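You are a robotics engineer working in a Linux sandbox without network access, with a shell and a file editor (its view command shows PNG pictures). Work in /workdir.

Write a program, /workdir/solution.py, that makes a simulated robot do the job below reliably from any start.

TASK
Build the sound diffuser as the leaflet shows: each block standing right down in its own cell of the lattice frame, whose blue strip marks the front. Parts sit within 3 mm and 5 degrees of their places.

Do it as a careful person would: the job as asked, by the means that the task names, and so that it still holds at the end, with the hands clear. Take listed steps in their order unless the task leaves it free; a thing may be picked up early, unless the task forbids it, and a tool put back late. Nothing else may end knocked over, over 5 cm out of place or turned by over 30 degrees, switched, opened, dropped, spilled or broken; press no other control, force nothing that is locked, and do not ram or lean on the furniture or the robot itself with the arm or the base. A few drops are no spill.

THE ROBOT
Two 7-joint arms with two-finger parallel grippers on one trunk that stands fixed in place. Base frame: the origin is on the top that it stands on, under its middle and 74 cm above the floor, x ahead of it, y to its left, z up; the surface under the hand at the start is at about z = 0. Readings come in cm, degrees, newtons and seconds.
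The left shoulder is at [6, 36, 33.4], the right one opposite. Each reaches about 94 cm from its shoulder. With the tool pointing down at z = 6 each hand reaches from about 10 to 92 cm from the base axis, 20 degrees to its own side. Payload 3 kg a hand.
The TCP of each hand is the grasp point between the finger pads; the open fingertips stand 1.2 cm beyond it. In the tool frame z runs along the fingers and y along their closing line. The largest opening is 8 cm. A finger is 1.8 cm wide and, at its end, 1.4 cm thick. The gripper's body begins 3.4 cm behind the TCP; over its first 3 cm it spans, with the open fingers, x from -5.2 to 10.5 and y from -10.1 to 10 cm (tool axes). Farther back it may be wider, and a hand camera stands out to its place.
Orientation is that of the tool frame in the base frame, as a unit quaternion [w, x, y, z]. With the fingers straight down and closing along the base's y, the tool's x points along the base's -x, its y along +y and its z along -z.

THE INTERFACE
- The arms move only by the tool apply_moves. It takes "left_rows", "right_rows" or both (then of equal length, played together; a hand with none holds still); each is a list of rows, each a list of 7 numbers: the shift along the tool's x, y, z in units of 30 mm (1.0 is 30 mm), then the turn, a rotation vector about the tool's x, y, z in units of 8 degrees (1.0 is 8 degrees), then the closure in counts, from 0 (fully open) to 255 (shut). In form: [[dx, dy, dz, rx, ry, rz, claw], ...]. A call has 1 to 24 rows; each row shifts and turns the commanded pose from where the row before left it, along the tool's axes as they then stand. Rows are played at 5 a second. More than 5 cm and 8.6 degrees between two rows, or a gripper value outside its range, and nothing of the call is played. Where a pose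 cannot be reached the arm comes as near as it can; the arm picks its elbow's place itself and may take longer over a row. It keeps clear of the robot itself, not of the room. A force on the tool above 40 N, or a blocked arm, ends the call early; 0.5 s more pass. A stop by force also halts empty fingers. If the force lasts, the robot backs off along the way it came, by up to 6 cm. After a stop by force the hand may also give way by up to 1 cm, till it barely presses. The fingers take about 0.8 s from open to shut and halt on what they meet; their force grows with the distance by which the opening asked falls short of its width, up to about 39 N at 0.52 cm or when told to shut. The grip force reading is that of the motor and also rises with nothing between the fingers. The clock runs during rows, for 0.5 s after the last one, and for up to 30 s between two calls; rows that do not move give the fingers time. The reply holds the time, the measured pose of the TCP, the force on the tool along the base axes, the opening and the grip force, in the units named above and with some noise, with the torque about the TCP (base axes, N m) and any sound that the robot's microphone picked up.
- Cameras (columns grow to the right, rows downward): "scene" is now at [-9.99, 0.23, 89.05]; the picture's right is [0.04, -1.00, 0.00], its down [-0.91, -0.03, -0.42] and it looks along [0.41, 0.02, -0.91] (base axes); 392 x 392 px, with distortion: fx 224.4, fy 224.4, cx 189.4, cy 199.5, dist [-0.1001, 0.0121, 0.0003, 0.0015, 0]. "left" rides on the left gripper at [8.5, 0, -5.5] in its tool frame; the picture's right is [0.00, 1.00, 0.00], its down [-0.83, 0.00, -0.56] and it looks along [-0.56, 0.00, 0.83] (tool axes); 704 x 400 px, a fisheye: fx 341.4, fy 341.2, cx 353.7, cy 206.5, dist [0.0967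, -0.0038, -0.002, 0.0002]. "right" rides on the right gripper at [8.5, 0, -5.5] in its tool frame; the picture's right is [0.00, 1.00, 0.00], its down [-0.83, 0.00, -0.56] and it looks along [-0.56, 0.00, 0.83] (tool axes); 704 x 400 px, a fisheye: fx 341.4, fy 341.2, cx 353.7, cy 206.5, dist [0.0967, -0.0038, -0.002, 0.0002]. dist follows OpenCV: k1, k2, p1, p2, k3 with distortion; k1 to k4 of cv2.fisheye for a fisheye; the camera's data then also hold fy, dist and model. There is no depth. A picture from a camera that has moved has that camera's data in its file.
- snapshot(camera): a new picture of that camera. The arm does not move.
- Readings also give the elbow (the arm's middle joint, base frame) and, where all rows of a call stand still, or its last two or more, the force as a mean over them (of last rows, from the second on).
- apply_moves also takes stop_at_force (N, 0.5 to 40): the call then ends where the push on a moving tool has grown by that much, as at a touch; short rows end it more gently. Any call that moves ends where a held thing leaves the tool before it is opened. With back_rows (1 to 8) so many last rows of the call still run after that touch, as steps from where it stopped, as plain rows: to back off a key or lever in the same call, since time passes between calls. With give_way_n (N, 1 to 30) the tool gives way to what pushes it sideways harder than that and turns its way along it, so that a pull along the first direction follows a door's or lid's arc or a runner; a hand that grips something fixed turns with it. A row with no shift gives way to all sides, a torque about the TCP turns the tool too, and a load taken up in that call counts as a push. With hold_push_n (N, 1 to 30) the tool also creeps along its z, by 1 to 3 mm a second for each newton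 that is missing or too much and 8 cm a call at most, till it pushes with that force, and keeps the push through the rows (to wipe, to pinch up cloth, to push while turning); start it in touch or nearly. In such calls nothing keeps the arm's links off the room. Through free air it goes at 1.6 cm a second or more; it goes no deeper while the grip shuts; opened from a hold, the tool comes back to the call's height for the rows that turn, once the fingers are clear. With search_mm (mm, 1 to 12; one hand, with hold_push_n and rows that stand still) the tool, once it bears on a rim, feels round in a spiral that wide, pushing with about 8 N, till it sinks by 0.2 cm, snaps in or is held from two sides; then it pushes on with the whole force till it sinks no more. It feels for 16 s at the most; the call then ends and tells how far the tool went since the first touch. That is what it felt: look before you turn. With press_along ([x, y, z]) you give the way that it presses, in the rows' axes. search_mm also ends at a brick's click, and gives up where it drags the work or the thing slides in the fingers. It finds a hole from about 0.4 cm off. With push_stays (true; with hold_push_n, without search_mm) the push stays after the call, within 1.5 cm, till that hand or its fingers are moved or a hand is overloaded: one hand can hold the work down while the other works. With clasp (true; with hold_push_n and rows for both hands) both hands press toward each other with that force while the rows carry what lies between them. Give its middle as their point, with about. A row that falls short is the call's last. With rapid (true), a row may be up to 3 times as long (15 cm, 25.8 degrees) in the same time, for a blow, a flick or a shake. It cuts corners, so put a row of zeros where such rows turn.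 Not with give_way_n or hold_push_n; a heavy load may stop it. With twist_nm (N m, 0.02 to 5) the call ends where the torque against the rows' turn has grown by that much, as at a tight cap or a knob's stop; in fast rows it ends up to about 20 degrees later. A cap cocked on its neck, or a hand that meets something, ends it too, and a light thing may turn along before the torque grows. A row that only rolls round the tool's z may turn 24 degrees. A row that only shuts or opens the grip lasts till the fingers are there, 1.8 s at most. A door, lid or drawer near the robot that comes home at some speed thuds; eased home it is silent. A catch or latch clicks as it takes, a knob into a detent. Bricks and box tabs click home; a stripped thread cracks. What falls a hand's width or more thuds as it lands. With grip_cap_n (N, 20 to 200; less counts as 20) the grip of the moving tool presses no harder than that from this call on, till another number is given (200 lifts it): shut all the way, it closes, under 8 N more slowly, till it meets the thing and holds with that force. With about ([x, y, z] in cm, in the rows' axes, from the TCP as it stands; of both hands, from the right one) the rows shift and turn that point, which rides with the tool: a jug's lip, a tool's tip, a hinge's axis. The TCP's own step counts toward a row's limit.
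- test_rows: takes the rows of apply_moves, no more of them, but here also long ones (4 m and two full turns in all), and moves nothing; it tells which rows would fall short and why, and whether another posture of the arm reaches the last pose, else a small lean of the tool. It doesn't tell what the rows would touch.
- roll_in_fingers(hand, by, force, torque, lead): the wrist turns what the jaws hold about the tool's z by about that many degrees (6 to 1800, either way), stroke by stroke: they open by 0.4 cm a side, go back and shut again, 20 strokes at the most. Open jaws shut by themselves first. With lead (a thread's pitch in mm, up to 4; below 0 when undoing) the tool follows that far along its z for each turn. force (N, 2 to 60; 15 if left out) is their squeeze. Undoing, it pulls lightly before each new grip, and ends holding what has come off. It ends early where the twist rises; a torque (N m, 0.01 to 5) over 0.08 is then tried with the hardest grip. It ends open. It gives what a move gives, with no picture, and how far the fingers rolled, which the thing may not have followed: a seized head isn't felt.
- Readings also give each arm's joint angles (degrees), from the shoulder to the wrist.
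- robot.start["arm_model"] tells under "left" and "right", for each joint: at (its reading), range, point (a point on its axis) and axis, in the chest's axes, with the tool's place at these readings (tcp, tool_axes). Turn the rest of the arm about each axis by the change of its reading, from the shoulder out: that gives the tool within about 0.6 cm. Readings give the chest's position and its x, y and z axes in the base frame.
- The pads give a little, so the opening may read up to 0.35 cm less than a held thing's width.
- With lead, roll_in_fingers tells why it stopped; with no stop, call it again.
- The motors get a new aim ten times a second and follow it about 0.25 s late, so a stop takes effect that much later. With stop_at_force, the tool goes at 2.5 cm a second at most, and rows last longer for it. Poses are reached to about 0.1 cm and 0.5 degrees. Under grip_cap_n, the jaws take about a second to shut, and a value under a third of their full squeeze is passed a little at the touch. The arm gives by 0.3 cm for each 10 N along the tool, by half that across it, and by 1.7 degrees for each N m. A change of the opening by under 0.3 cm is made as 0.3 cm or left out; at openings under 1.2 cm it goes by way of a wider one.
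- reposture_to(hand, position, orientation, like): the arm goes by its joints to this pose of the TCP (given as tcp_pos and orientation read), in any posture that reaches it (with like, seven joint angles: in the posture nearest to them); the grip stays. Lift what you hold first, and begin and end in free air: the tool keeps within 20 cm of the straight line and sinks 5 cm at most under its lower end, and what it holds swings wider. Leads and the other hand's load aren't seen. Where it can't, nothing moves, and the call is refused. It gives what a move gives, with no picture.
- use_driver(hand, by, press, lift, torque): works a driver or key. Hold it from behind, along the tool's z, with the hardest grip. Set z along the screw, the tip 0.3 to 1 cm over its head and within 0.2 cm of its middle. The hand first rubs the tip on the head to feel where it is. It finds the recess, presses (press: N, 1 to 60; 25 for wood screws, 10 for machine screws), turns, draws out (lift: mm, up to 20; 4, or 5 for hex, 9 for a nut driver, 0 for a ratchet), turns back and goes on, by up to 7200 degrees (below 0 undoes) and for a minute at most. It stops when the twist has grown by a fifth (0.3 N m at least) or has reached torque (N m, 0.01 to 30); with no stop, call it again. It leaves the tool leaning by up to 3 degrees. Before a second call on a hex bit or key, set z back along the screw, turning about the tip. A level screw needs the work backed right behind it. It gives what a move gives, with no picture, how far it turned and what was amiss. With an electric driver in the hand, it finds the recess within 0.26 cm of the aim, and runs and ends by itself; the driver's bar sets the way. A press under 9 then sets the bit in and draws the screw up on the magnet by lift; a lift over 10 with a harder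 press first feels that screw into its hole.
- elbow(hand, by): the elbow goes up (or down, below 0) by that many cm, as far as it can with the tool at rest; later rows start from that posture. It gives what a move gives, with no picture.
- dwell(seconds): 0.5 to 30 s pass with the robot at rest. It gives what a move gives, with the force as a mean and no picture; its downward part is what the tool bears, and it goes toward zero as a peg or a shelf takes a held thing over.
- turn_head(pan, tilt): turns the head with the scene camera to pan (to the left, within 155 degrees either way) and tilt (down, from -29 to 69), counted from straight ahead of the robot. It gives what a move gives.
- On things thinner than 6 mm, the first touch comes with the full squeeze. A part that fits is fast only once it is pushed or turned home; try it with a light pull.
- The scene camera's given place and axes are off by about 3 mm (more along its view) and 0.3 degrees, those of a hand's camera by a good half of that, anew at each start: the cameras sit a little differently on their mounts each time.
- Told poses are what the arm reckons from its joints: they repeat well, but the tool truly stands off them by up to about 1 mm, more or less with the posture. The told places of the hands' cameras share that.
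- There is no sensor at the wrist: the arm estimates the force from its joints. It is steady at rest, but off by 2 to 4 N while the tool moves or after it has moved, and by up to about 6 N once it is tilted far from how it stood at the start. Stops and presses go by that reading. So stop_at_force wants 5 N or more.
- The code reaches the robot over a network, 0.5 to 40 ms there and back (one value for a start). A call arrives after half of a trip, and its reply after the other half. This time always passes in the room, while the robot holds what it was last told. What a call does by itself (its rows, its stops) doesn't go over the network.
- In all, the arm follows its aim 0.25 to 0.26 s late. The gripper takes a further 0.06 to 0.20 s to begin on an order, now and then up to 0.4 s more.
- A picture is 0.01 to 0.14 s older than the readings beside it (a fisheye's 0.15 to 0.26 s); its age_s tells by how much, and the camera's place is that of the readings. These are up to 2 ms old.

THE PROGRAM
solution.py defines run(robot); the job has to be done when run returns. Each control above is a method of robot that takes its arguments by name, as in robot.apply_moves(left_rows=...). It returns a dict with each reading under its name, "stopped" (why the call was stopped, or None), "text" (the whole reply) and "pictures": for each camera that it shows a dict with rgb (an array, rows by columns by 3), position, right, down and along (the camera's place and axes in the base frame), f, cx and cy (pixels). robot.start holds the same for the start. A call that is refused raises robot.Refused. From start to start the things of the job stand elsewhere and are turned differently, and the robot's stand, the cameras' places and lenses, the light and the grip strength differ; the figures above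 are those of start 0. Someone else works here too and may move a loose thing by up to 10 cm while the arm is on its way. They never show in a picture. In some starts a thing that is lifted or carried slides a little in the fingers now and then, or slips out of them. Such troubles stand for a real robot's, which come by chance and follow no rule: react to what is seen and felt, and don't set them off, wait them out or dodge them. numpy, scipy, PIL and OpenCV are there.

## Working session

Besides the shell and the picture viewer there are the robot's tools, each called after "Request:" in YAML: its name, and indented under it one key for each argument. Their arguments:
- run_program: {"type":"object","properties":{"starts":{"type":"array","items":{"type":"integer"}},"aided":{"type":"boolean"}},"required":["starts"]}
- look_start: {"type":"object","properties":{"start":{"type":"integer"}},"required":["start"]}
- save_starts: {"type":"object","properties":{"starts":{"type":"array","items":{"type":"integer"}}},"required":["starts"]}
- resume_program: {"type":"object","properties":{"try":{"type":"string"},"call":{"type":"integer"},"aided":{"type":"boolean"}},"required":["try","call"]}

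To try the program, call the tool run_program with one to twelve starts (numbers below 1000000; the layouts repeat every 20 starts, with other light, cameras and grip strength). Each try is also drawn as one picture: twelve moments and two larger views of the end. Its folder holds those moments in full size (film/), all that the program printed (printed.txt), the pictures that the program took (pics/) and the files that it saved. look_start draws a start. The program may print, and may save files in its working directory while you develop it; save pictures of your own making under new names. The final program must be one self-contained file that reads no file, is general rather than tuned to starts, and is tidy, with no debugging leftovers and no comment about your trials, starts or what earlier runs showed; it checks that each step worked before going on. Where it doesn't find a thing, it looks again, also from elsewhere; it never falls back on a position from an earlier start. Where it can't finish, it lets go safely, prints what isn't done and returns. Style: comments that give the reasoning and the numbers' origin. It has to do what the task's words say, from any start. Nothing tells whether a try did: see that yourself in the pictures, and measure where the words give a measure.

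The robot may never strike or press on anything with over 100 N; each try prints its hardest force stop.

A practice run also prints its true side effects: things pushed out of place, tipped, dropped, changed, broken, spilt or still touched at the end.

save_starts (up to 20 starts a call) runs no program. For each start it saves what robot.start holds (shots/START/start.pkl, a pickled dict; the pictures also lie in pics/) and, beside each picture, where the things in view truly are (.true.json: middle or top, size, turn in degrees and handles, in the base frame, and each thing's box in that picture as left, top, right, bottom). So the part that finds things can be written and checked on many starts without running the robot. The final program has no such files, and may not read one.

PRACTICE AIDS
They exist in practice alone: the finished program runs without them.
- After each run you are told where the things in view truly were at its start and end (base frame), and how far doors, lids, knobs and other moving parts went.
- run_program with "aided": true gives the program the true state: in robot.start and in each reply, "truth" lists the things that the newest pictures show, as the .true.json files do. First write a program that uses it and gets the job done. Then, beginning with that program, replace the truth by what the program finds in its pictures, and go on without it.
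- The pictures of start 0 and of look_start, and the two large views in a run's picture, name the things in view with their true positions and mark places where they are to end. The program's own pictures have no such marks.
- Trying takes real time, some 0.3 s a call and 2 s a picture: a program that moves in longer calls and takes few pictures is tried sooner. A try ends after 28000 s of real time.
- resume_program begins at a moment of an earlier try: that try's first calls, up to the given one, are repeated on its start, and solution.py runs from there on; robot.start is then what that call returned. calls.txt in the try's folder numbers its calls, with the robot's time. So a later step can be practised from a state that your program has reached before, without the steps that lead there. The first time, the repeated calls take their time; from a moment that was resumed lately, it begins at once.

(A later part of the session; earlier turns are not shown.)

```bash
cd /workdir && cat src/a_geometry.py src/b_vision.py
```

```text
"""Build the sound diffuser: sixteen blocks into a lattice frame, as the leaflet shows.

The program finds the frame, reads the plan off the leaflet, calibrates each arm against the
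lattice, and then sets the blocks in, the short ones first. A cell leaves a block 1 mm of play
on each side, so every block is measured again in the fingers before it is lowered, and is
lowered by feel. Lengths are in cm, angles in degrees, forces in N.
"""
import functools
import itertools

import cv2
import numpy as np
from scipy.ndimage import gaussian_filter1d
from scipy.spatial.transform import Rotation

# The kit, as measured. The lengths stand in the order of the leaflet's steps.
SIDE, ROUNDING = 3.8, 0.1         # a block's width, and the radius of its edges
LENGTH = {"white": 4.5, "orange": 7.0, "teal": 9.5, "black": 12.0}
PITCH, WALL = 4.4, 0.4            # of the lattice; a cell is 4.0 wide
FLOOR, RIM = 1.5, 3.0             # heights of the cells' floor and of the walls' tops
STRIP_LENGTH, STRIP_AHEAD = 17.2, 9.9   # the blue strip, and its distance from the frame's middle
JIG_HALF, JIG_TOP = 11.8, 1.8     # the screwed-down jig that holds the frame
SHEET = (43.0, 30.5)              # the leaflet's width and height
SHEET_LEAN = 30.0                 # it leans back this far from the vertical
PLAN_PITCH = 2.3                  # the squares of its view "from above"
PLAN_OFF_MIDDLE = 13.0            # that view's middle lies this far right of the sheet's

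# The robot, from its description.
SHOULDER = (6.0, 36.0, 33.4)
FULL_OPENING = 8.0
FINGERTIP = 1.2                   # the tips stand this far beyond the TCP
CAMERA_IN_TOOL = np.array([8.5, 0.0, -5.5])
TOOL_DOWN = np.diag([-1.0, 1.0, -1.0])
UP = np.array([0.0, 0.0, 1.0])


# ---------------------------------------------------------------- geometry

def turned(x=0.0, y=0.0, z=0.0):
    """The matrix of a rotation vector given in degrees."""
    return Rotation.from_rotvec([x, y, z], degrees=True).as_matrix()


def rotation_vector(matrix):
    return Rotation.from_matrix(matrix).as_rotvec(degrees=True)


def wrapped(angle):
    return (angle + 180) % 360 - 180


def unit(vectors):
    return vectors / (np.linalg.norm(vectors, axis=-1, keepdims=True) + 1e-12)


class Pose:
    """A place and three axes (the columns of a matrix); a @ b is b as seen from a's parent."""

    def __init__(self, place=(0, 0, 0), axes=np.eye(3)):
        self.place, self.axes = np.array(place, float), np.array(axes, float)

    def __matmul__(self, other):
        return Pose(self.apply(other.place), self.axes @ other.axes)

    def apply(self, points):
        return np.asarray(points) @ self.axes.T + self.place

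    def inverse(self):
        return Pose(-self.place @ self.axes, self.axes.T)

    def shifted(self, by):
        return Pose(self.place + by, self.axes)

    def at_height(self, z):
        return Pose([self.place[0], self.place[1], z], self.axes)

    def nudged(self, change):
        """Shifted along and turned about its own axes by six numbers."""
        return self @ Pose(change[:3], turned(*change[3:]))

    @property
    def heading(self):
        """The turn about the vertical, read off the y axis (a tool's closing line)."""
        return np.degrees(np.arctan2(-self.axes[0, 1], self.axes[1, 1]))


def tool_pose(place, heading, pitch=0.0):
    """Fingers down. At heading 0 they close along y and the camera is on the robot's side."""
    return Pose(place, turned(z=heading) @ TOOL_DOWN @ turned(y=pitch))


class Box:
    def __init__(self, pose, half):
        self.pose, self.half = pose, np.array(half, float)

    @staticmethod
    def between(low, high):
        low, high = np.array(low, float), np.array(high, float)
        return Box(Pose((low + high) / 2), np.abs(high - low) / 2)

    def carried_by(self, pose):
        return Box(pose @ self.pose, self.half)

    def corners(self):
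        return self.pose.apply(np.array(list(itertools.product((-1, 1), repeat=3))) * self.half)


class Block(Box):
    """A block; its z axis runs along its length."""

    def __init__(self, colour, pose):
        super().__init__(pose, [SIDE / 2, SIDE / 2, LENGTH[colour] / 2])
        self.colour = colour

    @staticmethod
    def standing(colour, foot, heading):
        return Block(colour, Pose(foot + UP * LENGTH[colour] / 2, turned(z=heading)))

    def carried_by(self, pose):
        return Block(self.colour, pose @ self.pose)

    @property
    def top(self):
        return self.pose.apply([0, 0, self.half[2]])

    @property
    def foot(self):
        return self.pose.apply([0, 0, -self.half[2]])

    @property
    def lean(self):
        return np.degrees(np.arccos(min(1.0, abs(self.pose.axes[2, 2]))))


def hand_boxes(opening):
    """The gripper in its tool frame: pads, slanting fingers, body, camera boom, wrist."""
    boxes = []
    for side in (-1, 1):
        inner = side * opening / 2
        boxes.append(Box.between([-0.9, inner, -0.6], [0.9, inner + side * 1.5, FINGERTIP]))
        boxes.append(Box.between([-1.1, inner, -3.4], [1.1, inner + side * 2.7, -0.6]))
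    return boxes + [Box.between([-2.6, -10.2, -11.0], [2.6, 10.2, -3.4]),
                    Box.between([-5.3, -1.8, -9.0], [10.6, 1.8, -4.3]),
                    Box.between([-7.0, -7.0, -24.0], [7.0, 7.0, -10.5])]


def stacked(boxes):
    return (np.array([box.pose.place for box in boxes]), np.array([box.pose.axes for box in boxes]),
            np.array([box.half for box in boxes]))


def clearance(boxes, obstacles, plenty=3.0):
    """The least gap between two sets of boxes, by separating axes; below 0 where they overlap."""
    if not boxes or not obstacles:
        return plenty
    (place_a, axes_a, half_a), (place_b, axes_b, half_b) = stacked(boxes), stacked(obstacles)
    reach_a = (np.abs(axes_a) * half_a[:, None]).sum(2)
    reach_b = (np.abs(axes_b) * half_b[:, None]).sum(2)
    apart = np.abs(place_a[:, None] - place_b) - reach_a[:, None] - reach_b
    a, b = np.nonzero(apart.max(2) < plenty)
    if not len(a):
        return plenty
    rows_a, rows_b = axes_a[a].transpose(0, 2, 1), axes_b[b].transpose(0, 2, 1)
    crossed = np.cross(rows_a[:, :, None], rows_b[:, None]).reshape(-1, 9, 3)
    tests = unit(np.concatenate([rows_a, rows_b, crossed], 1))
    gap = (np.abs((tests * (place_a[a] - place_b[b])[:, None]).sum(2))
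           - (np.abs(tests @ axes_a[a]) * half_a[a][:, None]).sum(2)
           - (np.abs(tests @ axes_b[b]) * half_b[b][:, None]).sum(2))
    gap[np.abs(tests).sum(2) < 0.5] = -np.inf       # parallel edges give no axis
    return min(plenty, gap.max(1).min())


# ---------------------------------------------------------------- pictures

def soft(value, threshold, width):
    """A smooth step from 0 to 1 round the threshold."""
    return 0.5 + 0.5 * np.tanh((value - threshold) / width)


def pick(image, pixels):
    """The image's values at pixel places of any shape, interpolated."""
    flat = np.asarray(pixels, np.float32).reshape(-1, 2)
    padded = np.pad(flat, ((0, -len(flat) % 1024 + 1024), (0, 0))).reshape(-1, 1024, 2)
    values = cv2.remap(image, padded, None, cv2.INTER_LINEAR, borderMode=cv2.BORDER_REPLICATE)
    return values.reshape(-1, *image.shape[2:])[:len(flat)].reshape(pixels.shape[:-1] + image.shape[2:])


def grid(first, second):
    return np.meshgrid(first, second, indexing="ij")


class View:
    """One picture, with the camera's pose and the fingers that stand in it."""

    def __init__(self, shot, fingers=()):
        self.told = Pose(shot["position"], Rotation.from_matrix(
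            np.array([shot["right"], shot["down"], shot["along"]]).T).as_matrix())
        self.pose, self.fingers = self.told, list(fingers)
        self.focal, self.middle = np.array([shot["f"], shot["fy"]]), np.array([shot["cx"], shot["cy"]])
        self.lens, self.fisheye = np.array(shot["dist"], float), shot["model"] == "fisheye"
        rgb = np.asarray(shot["rgb"], np.float32)
        self.size = np.array(rgb.shape[1::-1])
        # Blur spreads light, not grey values: only in linear light does an edge lie unbiased.
        self.light = (rgb / 255) ** 2.2
        # Hues are log(red/green) and log(blue/green), which shade hardly alters, and log(green).
        logs = np.log(cv2.GaussianBlur(rgb, (0, 0), 1.0 if self.fisheye else 0.6) + 4)
        self.hues = np.dstack([logs[..., 0] - logs[..., 1], logs[..., 2] - logs[..., 1], logs[..., 1]])
        self.table = None                 # the table's hue in this camera, once it is known

    def project(self, points, pose=None):
        pose = pose or self.pose
        x, y, z = np.moveaxis((points - pose.place) @ pose.axes, -1, 0)
        if self.fisheye:
            radius = np.hypot(x, y) + 1e-9
            angle = np.minimum(np.arctan2(radius, z), 1.5)
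            scale = angle * np.polyval([*self.lens[::-1], 1], angle * angle) / radius
            x, y = x * scale, y * scale
        else:
            k1, k2, p1, p2, k3 = self.lens
            x, y = x / np.maximum(z, 0.1), y / np.maximum(z, 0.1)
            r2 = x * x + y * y
            scale = np.polyval([k3, k2, k1, 1], r2)
            x, y = (x * scale + 2 * p1 * x * y + p2 * (r2 + 2 * x * x),
                    y * scale + 2 * p2 * x * y + p1 * (r2 + 2 * y * y))
        return np.stack([x, y], -1) * self.focal + self.middle

    def inside(self, pixels, border=4):
        return ((pixels > border) & (pixels < self.size - 1 - border)).all(-1)

    def sees(self, points, boxes=(), margin=0.15):
        """Which points lie in the picture with no finger and none of the boxes before them."""
        seen = self.inside(self.project(points))
        middle = points.reshape(-1, 3).mean(0)
        extent, sight = np.linalg.norm(points - middle, axis=-1).max(), middle - self.pose.place
        for box in [*self.fingers, *boxes]:
            to_box = box.pose.place - self.pose.place
            beside = to_box - sight * np.clip(to_box @ sight / (sight @ sight), 0, 1)
            if np.linalg.norm(beside) > extent + np.linalg.norm(box.half + margin):
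                continue
            origin, rays = -to_box @ box.pose.axes, (points - self.pose.place) @ box.pose.axes + 1e-9
            near, far = (-box.half - margin - origin) / rays, (box.half + margin - origin) / rays
            enter, leave = np.minimum(near, far).max(-1), np.maximum(near, far).min(-1)
            seen &= ~((enter < leave) & (enter < 1) & (leave > 0))
        return seen

    def hues_at(self, points):
        return pick(self.hues, self.project(points))

    def table_hue(self):
        """Most of the work area is bare table: its median hue holds this camera's colour cast."""
        x, y = grid(np.arange(0.0, 55), np.arange(-40.0, 41))
        points = np.stack([x, y, 0 * x], -1)
        return np.median(self.hues_at(points)[self.sees(points)], 0)


def likeness(colour, hues):
    """From 0 to 1, how far hues (less the table's) are those of a block of this colour."""
    red, blue, level = np.moveaxis(hues, -1, 0)
    if colour == "teal":          # red -0.4 to -0.9
        return soft(-red, 0.27, 0.08)
    if colour == "orange":        # red 0.26 to 0.65; the guitar's lacquer lies beyond
        return soft(red, 0.2, 0.05) * soft(-red, -0.85, 0.08) * soft(-blue, -0.05, 0.05)
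    if colour == "black":         # level -0.5 to -1.8, without hue
        return soft(-level, 0.42, 0.1) * soft(-np.abs(red + 0.04), -0.24, 0.05)
    # White is bluer (blue less red 0.25 to 0.37) and brighter than the table, on its upper faces.
    return soft(blue - red, 0.17, 0.05) * soft(level, -0.05, 0.15) * soft(red, -0.3, 0.05)


class Edges:
    """Where a picture shows the edges that a model expects at some points.

    With walls set, only a fall of brightness along `outward` counts, else any change of colour.
    """

    def __init__(self, view, points, along, outward, reach, walls=False):
        pixels = view.project(points)
        tangent = view.project(points + along) - pixels
        self.normal = unit(tangent)[:, ::-1] * [1, -1]
        self.normal *= np.sign(((view.project(points + 0.1 * outward) - pixels) * self.normal).sum(1)
                               + 1e-9)[:, None]
        steps = np.arange(-reach - 2.5, reach + 2.6, 0.5)
        patch = (pixels[:, None, None] + self.normal[:, None, None] * steps[:, None, None]
                 + tangent[:, None, None] * np.linspace(-1, 1, 9)[:, None])
        profile = pick(view.light, patch).mean(2)
        slope = 2 * gaussian_filter1d(profile, 1.4, axis=1, order=1) / (profile.mean(1, keepdims=True) + 0.001)
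        if walls:
            strength = -slope.mean(2)
        else:                     # hue counts more than brightness, which shadows change too
            strength = np.sqrt(slope.mean(2) ** 2 + 5 * slope.var(2))
        best = 5 + (strength * np.exp(-0.35 * (steps / reach) ** 2))[:, 5:-5].argmax(1)
        before, peak, after = (strength[np.arange(len(best)), best + k] for k in (-1, 0, 1))
        bend = before - 2 * peak + after - 1e-9
        between = 0.5 * (before - after) / bend
        self.offset = steps[best] + 0.5 * np.clip(between, -1, 1)
        self.found = pixels + self.normal * self.offset[:, None]
        # A slope of 0.04 per pixel is about what grain and wood figure reach.
        self.weight = np.clip((peak - 0.03) / 0.07, 0, 1) * (bend < 0) * (np.abs(between) < 1.2)

    def misses(self, pixels):
        return ((pixels - self.found) * self.normal).sum(1)


def adjust(misses, weights, values, spread, tolerance):
    """Robust least squares on edge misses (pixels), holding the values near 0 by their spread."""
    base = misses(values)
    slopes = np.array([(misses(values + 0.01 * step) - base) / 0.01 for step in np.eye(len(values))]).T
    prior, change = np.diag(np.asarray(spread, float) ** -2), np.zeros(len(values))
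    for _ in range(6):
        # Neighbouring points share their errors, so each counts as good to one pixel only.
        weight = weights / (1 + ((base + slopes @ change) / tolerance) ** 2) ** 2
        change = -np.linalg.solve(slopes.T * weight @ slopes + prior, slopes.T * weight @ base + prior @ values)
    return values + change


# ---------------------------------------------------------------- the frame
# The frame's pose lies on the table under its middle, with x away from the blue strip.

def wall_edges():
    """Points on both edges of every wall's top, between the crossings: place, along, outward."""
    places, alongs, outwards = [], [], []
    for across, along in (np.eye(3)[[0, 1]], np.eye(3)[[1, 0]]):
        for wall, cell, part, side in itertools.product(range(-2, 3), range(4), (-0.2, 0.2), (-1, 1)):
            places.append(across * (wall * PITCH + side * WALL / 2)
                          + along * (cell - 1.5 + part) * PITCH + UP * RIM)
            alongs.append(along * 0.8)
            outwards.append(across * side)
    return np.array(places), np.array(alongs), np.array(outwards)


def wall_contrast(view, frame):
    """How much brighter the walls' tops are than what lies beside them, were the frame there."""
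    places, _, outwards = wall_edges()
    on, off = frame.apply(places - outwards * WALL / 2), frame.apply(places + outwards * 0.3)
    contrast = np.clip(view.hues_at(on)[:, 2] - view.hues_at(off)[:, 2], -0.3, 0.3)
    return (contrast * view.sees(on)).mean()


def find_frame(view):
    """The frame's rough pose from its blue strip, or None. The leaflet's strips are far shorter."""
    xs, ys = np.arange(0, 65, 0.2), np.arange(-40, 40, 0.2)
    x, y = grid(xs, ys)
    points = np.stack([x, y, FLOOR + 0 * x], -1)
    hues = view.hues_at(points) - view.table
    blue = (hues[..., 1] > 0.6) & (hues[..., 1] - hues[..., 0] > 0.8) & view.sees(points)
    count, labels = cv2.connectedComponents(blue.astype(np.uint8))
    frames = []
    for label in range(1, count):
        spots = points[labels == label][:, :2]
        if len(spots) < 100:
            continue
        across, along = np.linalg.eigh(np.cov(spots.T))[1].T
        if abs(np.ptp(spots @ along) - STRIP_LENGTH) > 2.0 or (spots @ across).std() > 0.7:
            continue
        for back in (across, -across):
            frames.append(Pose([*(spots.mean(0) + back * STRIP_AHEAD), 0],
                               turned(z=np.degrees(np.arctan2(back[1], back[0])))))
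    shifts = [[a, b, 0, 0, 0, c] for a in np.arange(-0.8, 0.9, 0.2) for b in np.arange(-0.8, 0.9, 0.2)
              for c in (-2, -1, 0, 1, 2)]
    best = max((frame.nudged(shift) for frame in frames for shift in shifts),
               key=lambda frame: wall_contrast(view, frame), default=None)
    return best if best and wall_contrast(view, best) > 0.06 else None


def lattice_edges(view, frame, boxes, reach):
    """The points of the walls' edges that a picture can show, and where it does show them."""
    places, alongs, outwards = wall_edges()
    seen = view.sees(frame.apply(places), boxes, 0.4)
    return places[seen], Edges(view, frame.apply(places[seen]), alongs[seen] @ frame.axes.T,
                               outwards[seen] @ frame.axes.T, reach, walls=True)


def frame_as_seen(view, frame, boxes):
    """The frame's pose in this very picture: an arm's error changes by some 0.5 mm with its posture."""
    values = np.zeros(6)
    for reach in (3, 2):
        places, edges = lattice_edges(view, frame.nudged(values), boxes, reach)
        values = adjust(lambda change: edges.misses(view.project(frame.nudged(change).apply(places))),
                        edges.weight, values, [0.05, 0.05, 0.03, 0.03, 0.03, 0.15], 1.0)
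    return frame.nudged(values)


def calibrate(views, frame, boxes):
    """Fit an arm's pictures of the lattice to the frame's pose.

    Two small errors explain them all: the camera's on its mount, and the arm's own, which near
    the frame is one rigid shift. Returns both, and the share of edges within a pixel.
    """
    spread = [0.15] * 3 + [0.15] * 3 + [0.4, 0.4, 0.1, 0.08, 0.08, 0.8]

    def errors(values):
        return Pose().nudged(values[:6]), frame.nudged(values[6:]) @ frame.inverse()

    def misses(values):
        mount, offset = errors(values)
        return np.concatenate([edges.misses(view.project(frame.apply(places), offset @ view.told @ mount))
                               for view, (places, edges) in zip(views, measured)])

    values = np.zeros(12)
    for reach in (7, 6, 4, 3, 2, 2):
        mount, offset = errors(values)
        for view in views:
            view.pose = offset @ view.told @ mount
        measured = [lattice_edges(view, frame, boxes, reach) for view in views]
        weights = np.concatenate([edges.weight for _, edges in measured])
        values = adjust(misses, weights, values, spread, reach / 2)
    return (*errors(values), (weights * (np.abs(misses(values)) < 1)).sum() / max(weights.sum(), 200))


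# ---------------------------------------------------------------- the leaflet

def read_plan(view, frame):
    """Find the leaflet's view "from above" and read it: (plan, the sheet as a box), or None.

    The picture is laid flat on planes behind the frame. The plan is a grid of sixteen plain
    squares over a blue bar, four of each colour; its printed size tells the right plane.
    plan[row, column] counts from the back and from the left, as the leaflet is read.
    """
    step = PLAN_PITCH / 12
    rise, across = grid(np.arange(20, -3, -step), np.arange(35, -35, -step))
    cells = list(itertools.product(range(4), repeat=2))
    best_score, best = 0.1, None
    for distance, heading in itertools.product(np.arange(13.0, 27), (-10, -5, 0, 5, 10)):
        sheet = frame @ Pose([distance, 0, 0], turned(z=heading) @ turned(y=SHEET_LEAN))
        points = sheet.apply(np.stack([0 * rise, across, rise], -1))
        hues = view.hues_at(points)
        mean = cv2.blur(hues, (9, 9))
        mottle = np.sqrt(np.maximum(cv2.blur(hues ** 2, (9, 9)) - mean ** 2, 0).sum(2))
        bar = cv2.blur(hues[..., 1] - hues[..., 0], (41, 1))

        def part(image, row, column):
            return image[row:len(image) - 50 + row, column:image.shape[1] - 40 + column]

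        squares = np.array([part(mean, 12 * row, 12 * column) for row, column in cells])
        by_red = np.argsort(squares[..., 0], 0)
        red = np.take_along_axis(squares[..., 0], by_red, 0)
        level = np.sort(np.take_along_axis(squares[..., 2], by_red[4:12], 0), 0)
        margin = np.minimum.reduce([red[4] - red[3], red[12] - red[11], level[4] - level[3],
                                    part(bar, 45, 18) - (squares[..., 1] - squares[..., 0]).mean(0)])
        mottled = np.mean([part(mottle, 12 * row, 12 * column) for row, column in cells], 0)
        score = np.minimum(margin, 0.3) - mottled
        at = np.unravel_index(score.argmax(), score.shape)
        if score[at] > best_score:
            best_score, order = score[at], by_red[:, at[0], at[1]]
            greys = sorted(order[4:12], key=lambda index: squares[index][at][2])
            colours = ["teal"] * 4 + ["black"] * 4 + ["white"] * 4 + ["orange"] * 4
            plan = {cells[index]: colour for index, colour in zip([*order[:4], *greys, *order[12:]], colours)}
            middle = across[at] - 1.5 * PLAN_PITCH + PLAN_OFF_MIDDLE
            # The box is made thick, to take in the stand behind the sheet.
            best = plan, Box(sheet @ Pose([8, middle, SHEET[1] / 2]), [8.5, SHEET[0] / 2 + 1, SHEET[1] / 2 + 0.5])
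    return best
```

```bash
cd /workdir && cat src/c_blocks.py src/d_arm.py
```

```text
# ---------------------------------------------------------------- the blocks

DBG = [] #DEV
@functools.lru_cache
def border_samples(colour):
    """Points along the border of a block's faces: place, face normal, outward, along."""
    half, axis, samples = np.array([SIDE, SIDE, LENGTH[colour]]) / 2, np.eye(3), []
    for normal, outward, along in itertools.permutations(range(3)):
        for a, b in itertools.product((-1, 1), repeat=2):
            for at in np.linspace(0.7 - half[along], half[along] - 0.7, 4 if along < 2 else 6):
                place = half * (a * axis[normal] + b * axis[outward]) + at * axis[along]
                samples.append((place, a * axis[normal], b * axis[outward], axis[along]))
    return np.array(samples).transpose(1, 0, 2)


def block_scores(colour, places, axes, views, others, inset=0.3):
    """From 0 to 1 for each of many poses, how well the pictures show such a block there.

    Just inside the border of every face the colour has to be right, and across it must change.
    """
    border, normals, outwards = (np.einsum("nij,mj->nmi", axes, part) for part in border_samples(colour)[:3])
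    border = border + places[:, None]
    total, weights = 0, 4.0               # what is hardly seen cannot score high
    for view in views:
        inner = border - inset * outwards
        weight = np.maximum((normals * unit(view.pose.place - border)).sum(2), 0)
        if colour == "white":             # its shaded faces look like the table
            weight = weight * (normals[..., 2] > 0.6)
        used = weight > 0.1
        if not used.any():
            continue
        weight[used] *= view.sees(inner[used], others)
        hues = view.hues_at(inner[used])
        change = np.abs(hues - view.hues_at((border + inset * outwards)[used])) @ [1, 0.7, 0.7]
        score = np.zeros(weight.shape)
        score[used] = likeness(colour, hues - view.table) * (0.3 + 0.7 * np.minimum(change / 0.3, 1))
        total, weights = total + (score * weight).sum(1), weights + (weight * used).sum(1)
    return total / weights + np.zeros(len(places))


def block_score(block, views, others):
    return block_scores(block.colour, block.pose.place[None], block.pose.axes[None], views, others, 0.2)[0]


def fit_block(block, views, others, spread, reaches=(0.5, 0.3, 0.15, 0.1)):
    """Fit a block to the edges in the pictures. Returns it, and the share of edges borne out.

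    spread says how far it may shift along and turn about its own axes; reaches are in cm.
    """
    border, normals, outwards, alongs = border_samples(block.colour)

    def misses(values):
        pose = block.pose.nudged(values)
        return np.concatenate([edges.misses(view.project(pose.apply(places))) for view, places, edges in measured])

    values = np.zeros(6)
    for reach in reaches:
        pose, measured, pixels = block.pose.nudged(values), [], 0
        for view in views:
            to_eye = unit(view.pose.place - pose.apply(border)) @ pose.axes
            facing, next_facing = (normals * to_eye).sum(1)[:, None], (outwards * to_eye).sum(1)[:, None]
            # The edges are rounded: an outline lies where the line of sight grazes the rounding.
            bulge = np.where(next_facing < 0, facing * outwards - next_facing * normals, normals + outwards)
            places = border + ROUNDING * (unit(bulge) - normals - outwards)
            # An edge between two faces counts once, and only if both look wide enough to part it
            # from the outline.
            used = ((facing > 0) & ((next_facing < 0) | ((next_facing > 0.15) & (facing > next_facing))))[:, 0]
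            used &= view.sees(pose.apply(places), others)
            if used.any():
                pixels = max(2, round(reach * view.focal[0] / np.linalg.norm(view.pose.place - pose.place)))
                measured.append((view, places[used], Edges(
                    view, pose.apply(places[used]), 0.3 * alongs[used] @ pose.axes.T,
                    outwards[used] @ pose.axes.T, pixels)))
        if not measured:
            return block, 0.0
        weights = np.concatenate([edges.weight for _, _, edges in measured])
        values = adjust(misses, weights, values, spread, pixels / 2)
    share = (weights * (np.abs(misses(values)) < 1.2)).sum() / max(len(weights), 16)
    DBG[:] = [measured, misses(values), weights] #DEV
    return Block(block.colour, block.pose.nudged(values)), share


STANDS = (1.0, 1.0, 0.1, 0.3, 0.3, 15.0)     # the spread of a block that stands on something level


def best_standing(colour, foot, views, others, reach):
    """The best upright pose within reach of a foot point."""
    steps = np.linspace(-reach, reach, 5)
    poses = [Block.standing(colour, foot + [x, y, 0], heading).pose
             for x, y, heading in itertools.product(steps, steps, range(0, 90, 15))]
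    places, axes = np.array([pose.place for pose in poses]), np.array([pose.axes for pose in poses])
    return Block(colour, poses[block_scores(colour, places, axes, views, others).argmax()])


def find_standing(colour, views, others, count):
    """Up to count blocks of a colour that stand on the table, besides the things already known."""
    x, y = grid(np.arange(-6, 62, 0.4), np.arange(-48, 48, 0.4))
    tops = np.stack([x, y, LENGTH[colour] + 0 * x], -1)
    total, seen = 0, 0.3
    for view in views:
        sees = view.sees(tops)
        total, seen = total + sees * likeness(colour, view.hues_at(tops) - view.table), seen + sees
    # A top is a patch of its colour, not a wide field of it like the floor beyond the table.
    promise = cv2.GaussianBlur(cv2.blur(total / seen, (7, 7)), (0, 0), 1.5) - cv2.blur(total / seen, (31, 31))
    guesses = []
    while promise.max() > 0.25 and len(guesses) < 24:
        foot = tops.reshape(-1, 3)[promise.argmax()] * [1, 1, 0]
        promise[np.hypot(x - foot[0], y - foot[1]) < 2.2] = 0
        if clearance([Box(Pose(foot + 2 * UP), [1.0, 1.0, 1.9])], others) > 0:
            guess = best_standing(colour, foot, views, others, 1.0)
            guesses.append((block_score(guess, views, others), guess))
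    found = []
    for _, guess in sorted(guesses, key=lambda pair: -pair[0]):
        if len(found) < count and clearance([guess], others + found) > -0.8:
            block, share = fit_block(guess, views, others + found, STANDS)
            block.q = share, block_score(block, views, others + found) #DEV
            if share * block_score(block, views, others + found) > 0.36:
                found.append(block)
    return found

# ---------------------------------------------------------------- the arms

class Trouble(Exception):
    """A step went wrong in a way that another look and another try may mend."""


class Arm:
    """One arm, with its gripper and its camera. Its poses are corrected by its calibration."""

    def __init__(self, robot, name):
        self.robot, self.name, self.side = robot, name, 1 if name == "left" else -1
        self.readings, self.claw = robot.start, 0
        self.mount, self.offset, self.gap, self.table = Pose(), Pose(), np.zeros(3), None

    def read(self, what):
        return self.readings[f"{self.name}_{what}"]

    @property
    def pose(self):
        w, x, y, z = self.read("orientation")
        return self.offset @ Pose(self.read("tcp_pos") + self.gap, Rotation.from_quat([x, y, z, w]).as_matrix())

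    @property
    def opening(self):
        return self.read("grip_width")

    def bearing(self, pose):
        return np.degrees(np.arctan2(pose.place[1] - SHOULDER[1] * self.side, pose.place[0] - SHOULDER[0]))

    def wrist(self, pose):
        """About how far the last joint stands from the middle of its range (-209 to 119) there."""
        return wrapped(pose.heading - self.bearing(pose) + 45 * self.side)

    def between(self, start, goal, stride=3.5, swing=8.0):
        """Poses on the straight way to a goal, turning the way round that the wrist allows."""
        turn = self.wrist(goal) - self.wrist(start) + wrapped(self.bearing(goal) - self.bearing(start))
        rest = rotation_vector(start.axes.T @ turned(z=-turn) @ goal.axes)
        shift = goal.place - start.place
        count = 1 + int(max(np.linalg.norm(shift) / stride, (abs(turn) + np.linalg.norm(rest)) / swing))
        return [Pose(start.place + part * shift, turned(z=part * turn) @ start.axes @ turned(*part * rest))
                for part in np.arange(1, count + 1) / count]

    def rows(self, poses):
        steps = [last.inverse() @ pose for last, pose in zip([self.pose, *poses], poses)]
        return {f"{self.name}_rows": [[*map(float, step.place / 3), *map(float, rotation_vector(step.axes) / 8),
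                                       self.claw] for step in steps]}

    def reaches(self, route):
        poses = [pose for start, goal in zip([self.pose, *route], route)
                 for pose in self.between(start, goal, 25.0, 60.0)]
        reply = self.robot.test_rows(**self.rows(poses[:24]))
        note("test", reply["text"][:200]) #DEV
        return "fall short" not in reply["text"]

    def move(self, goal, feel=None, stride=3.5):
        """Go straight to a pose; with feel, only till a touch of that force. Tells if it got through."""
        while True:
            poses = self.between(self.pose, goal, stride)
            self.readings = self.robot.apply_moves(**self.rows(poses[:24]),
                                                   **({"stop_at_force": feel} if feel else {}))
            note("move", self.name, goal.place, round(goal.heading), "err", (self.pose.place - goal.place) * 10, rotation_vector(self.pose.axes @ goal.axes.T), self.read("ft_force"), self.opening, self.readings["stopped"]) #DEV
            if self.readings["stopped"] or len(poses) <= 24:
                return not self.readings["stopped"]

    def follow(self, route):
        for goal in route:
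            if goal is not route[-1] and np.linalg.norm(goal.apply(np.eye(3) * 5) - self.pose.apply(np.eye(3) * 5)) < 0.5:
                continue
            if not self.move(goal):
                raise Trouble(self.readings["stopped"])
            if np.linalg.norm(self.pose.place - goal.place) > 1.5:
                raise Trouble("the arm fell short")

    def repose(self, goal, like):
        """Go by the joints to a pose, in the posture nearest to some joint angles."""
        if np.abs(np.subtract(self.read("joint angles"), like)).max() < 8:
            return
        # Such a move may sink 5 cm under its lower end, and has to pass over the leaflets.
        if self.pose.place[2] < 32:
            self.follow([self.pose.at_height(33)])
        x, y, z, w = map(float, Rotation.from_matrix(goal.axes).as_quat())
        self.readings = self.robot.reposture_to(hand=self.name, position=goal.place.tolist(),
                                                orientation=[w, x, y, z], like=like)
        note("repose", self.name, self.read("joint angles"), self.readings["stopped"]) #DEV

    def park(self):
        """Out to the side, with the shoulder's narrow face toward the work."""
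        self.repose(tool_pose([44, 68 * self.side, 40], 0), [43, -40, -67, 119, -37, 82, -11])

    def get_ready(self):
        """Elbow up, and the camera looking down on the middle of the table."""
        self.repose(camera_pose([30, 8 * self.side, 43], -90 * self.side, 25), [60, -11, 0, 127, -12, 86, -27])

    def strain(self, pose):
        """From 0 for an easy pose to 1 and more for one that is hardly to be reached."""
        # The wrist's middle lies 21 cm behind the TCP and 8.8 cm off the tool's axis. The arm can
        # hold it 20 to 72 cm from the shoulder.
        across = (np.array([SHOULDER[0], SHOULDER[1] * self.side, SHOULDER[2]]) - pose.place) @ pose.axes
        stretch = np.hypot(np.hypot(*across[:2]) - 8.8, across[2] + 21)
        return max(0, (24 - stretch) / 4, (stretch - 64) / 8) + (self.wrist(pose) / 170) ** 4

    def trim(self, goal, point):
        """Bring a point of the tool's frame over its place at the goal.

        The arm's aim moves in steps of 1 mm, so only shifts by whole steps land where they should.
        """
        for _ in range(3):
            self.rest()
            miss = (goal.apply(point) - self.pose.apply(point)) * [1, 1, 0]
            note("trim", miss * 10) #DEV
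            if np.abs(miss).max() < 0.058 or not self.move(self.pose.shifted(miss.round(1)), feel=8):
                break

    def rest(self):
        self.readings = self.robot.dwell(seconds=0.6)

    def feel_in(self):
        """Press down gently, and feel round in a small spiral till what is held sinks in."""
        self.readings = self.robot.apply_moves(**self.rows([self.pose] * 2), hold_push_n=8, search_mm=3,
                                               press_along=(-UP @ self.pose.axes).tolist())
        note("feel_in", str(self.readings["stopped"])[30:90], self.readings.get(f"the {self.name} tool went since the first touch"), self.read("ft_force")) #DEV

    def grip(self, opening):
        self.claw = round(255 * (1 - opening / FULL_OPENING))
        self.readings = self.robot.apply_moves(**{f"{self.name}_rows": [[0] * 6 + [self.claw]]})
        note("grip", opening, self.opening, self.read("gripper_force"), self.read("ft_force"), self.readings["stopped"]) #DEV

    def look(self):
        # A picture is up to 0.26 s older than the pose that comes with it, so the arm rests first.
        self.rest()
        view = View(self.robot.snapshot(camera=self.name)["pictures"][self.name])
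        # The camera's told place and the tool's differ by a millimetre; the camera's is calibrated.
        self.gap += view.told.place - (self.offset.inverse() @ self.pose).apply(CAMERA_IN_TOOL)
        view.pose = self.offset @ view.told @ self.mount
        view.fingers = [box.carried_by(self.pose) for box in hand_boxes(self.opening)[:4]]
        if self.table is None:
            self.table = view.table_hue()
        view.table = self.table
        keep("view", pose=view.pose, fingers=view.fingers, table=view.table, tool=self.pose) #DEV
        return view


def camera_pose(place, heading, pitch=0.0):
    """The tool's pose that brings its camera to a place. At a pitch of 34 that looks straight down."""
    return tool_pose(place, heading, pitch) @ Pose(-CAMERA_IN_TOOL)
```

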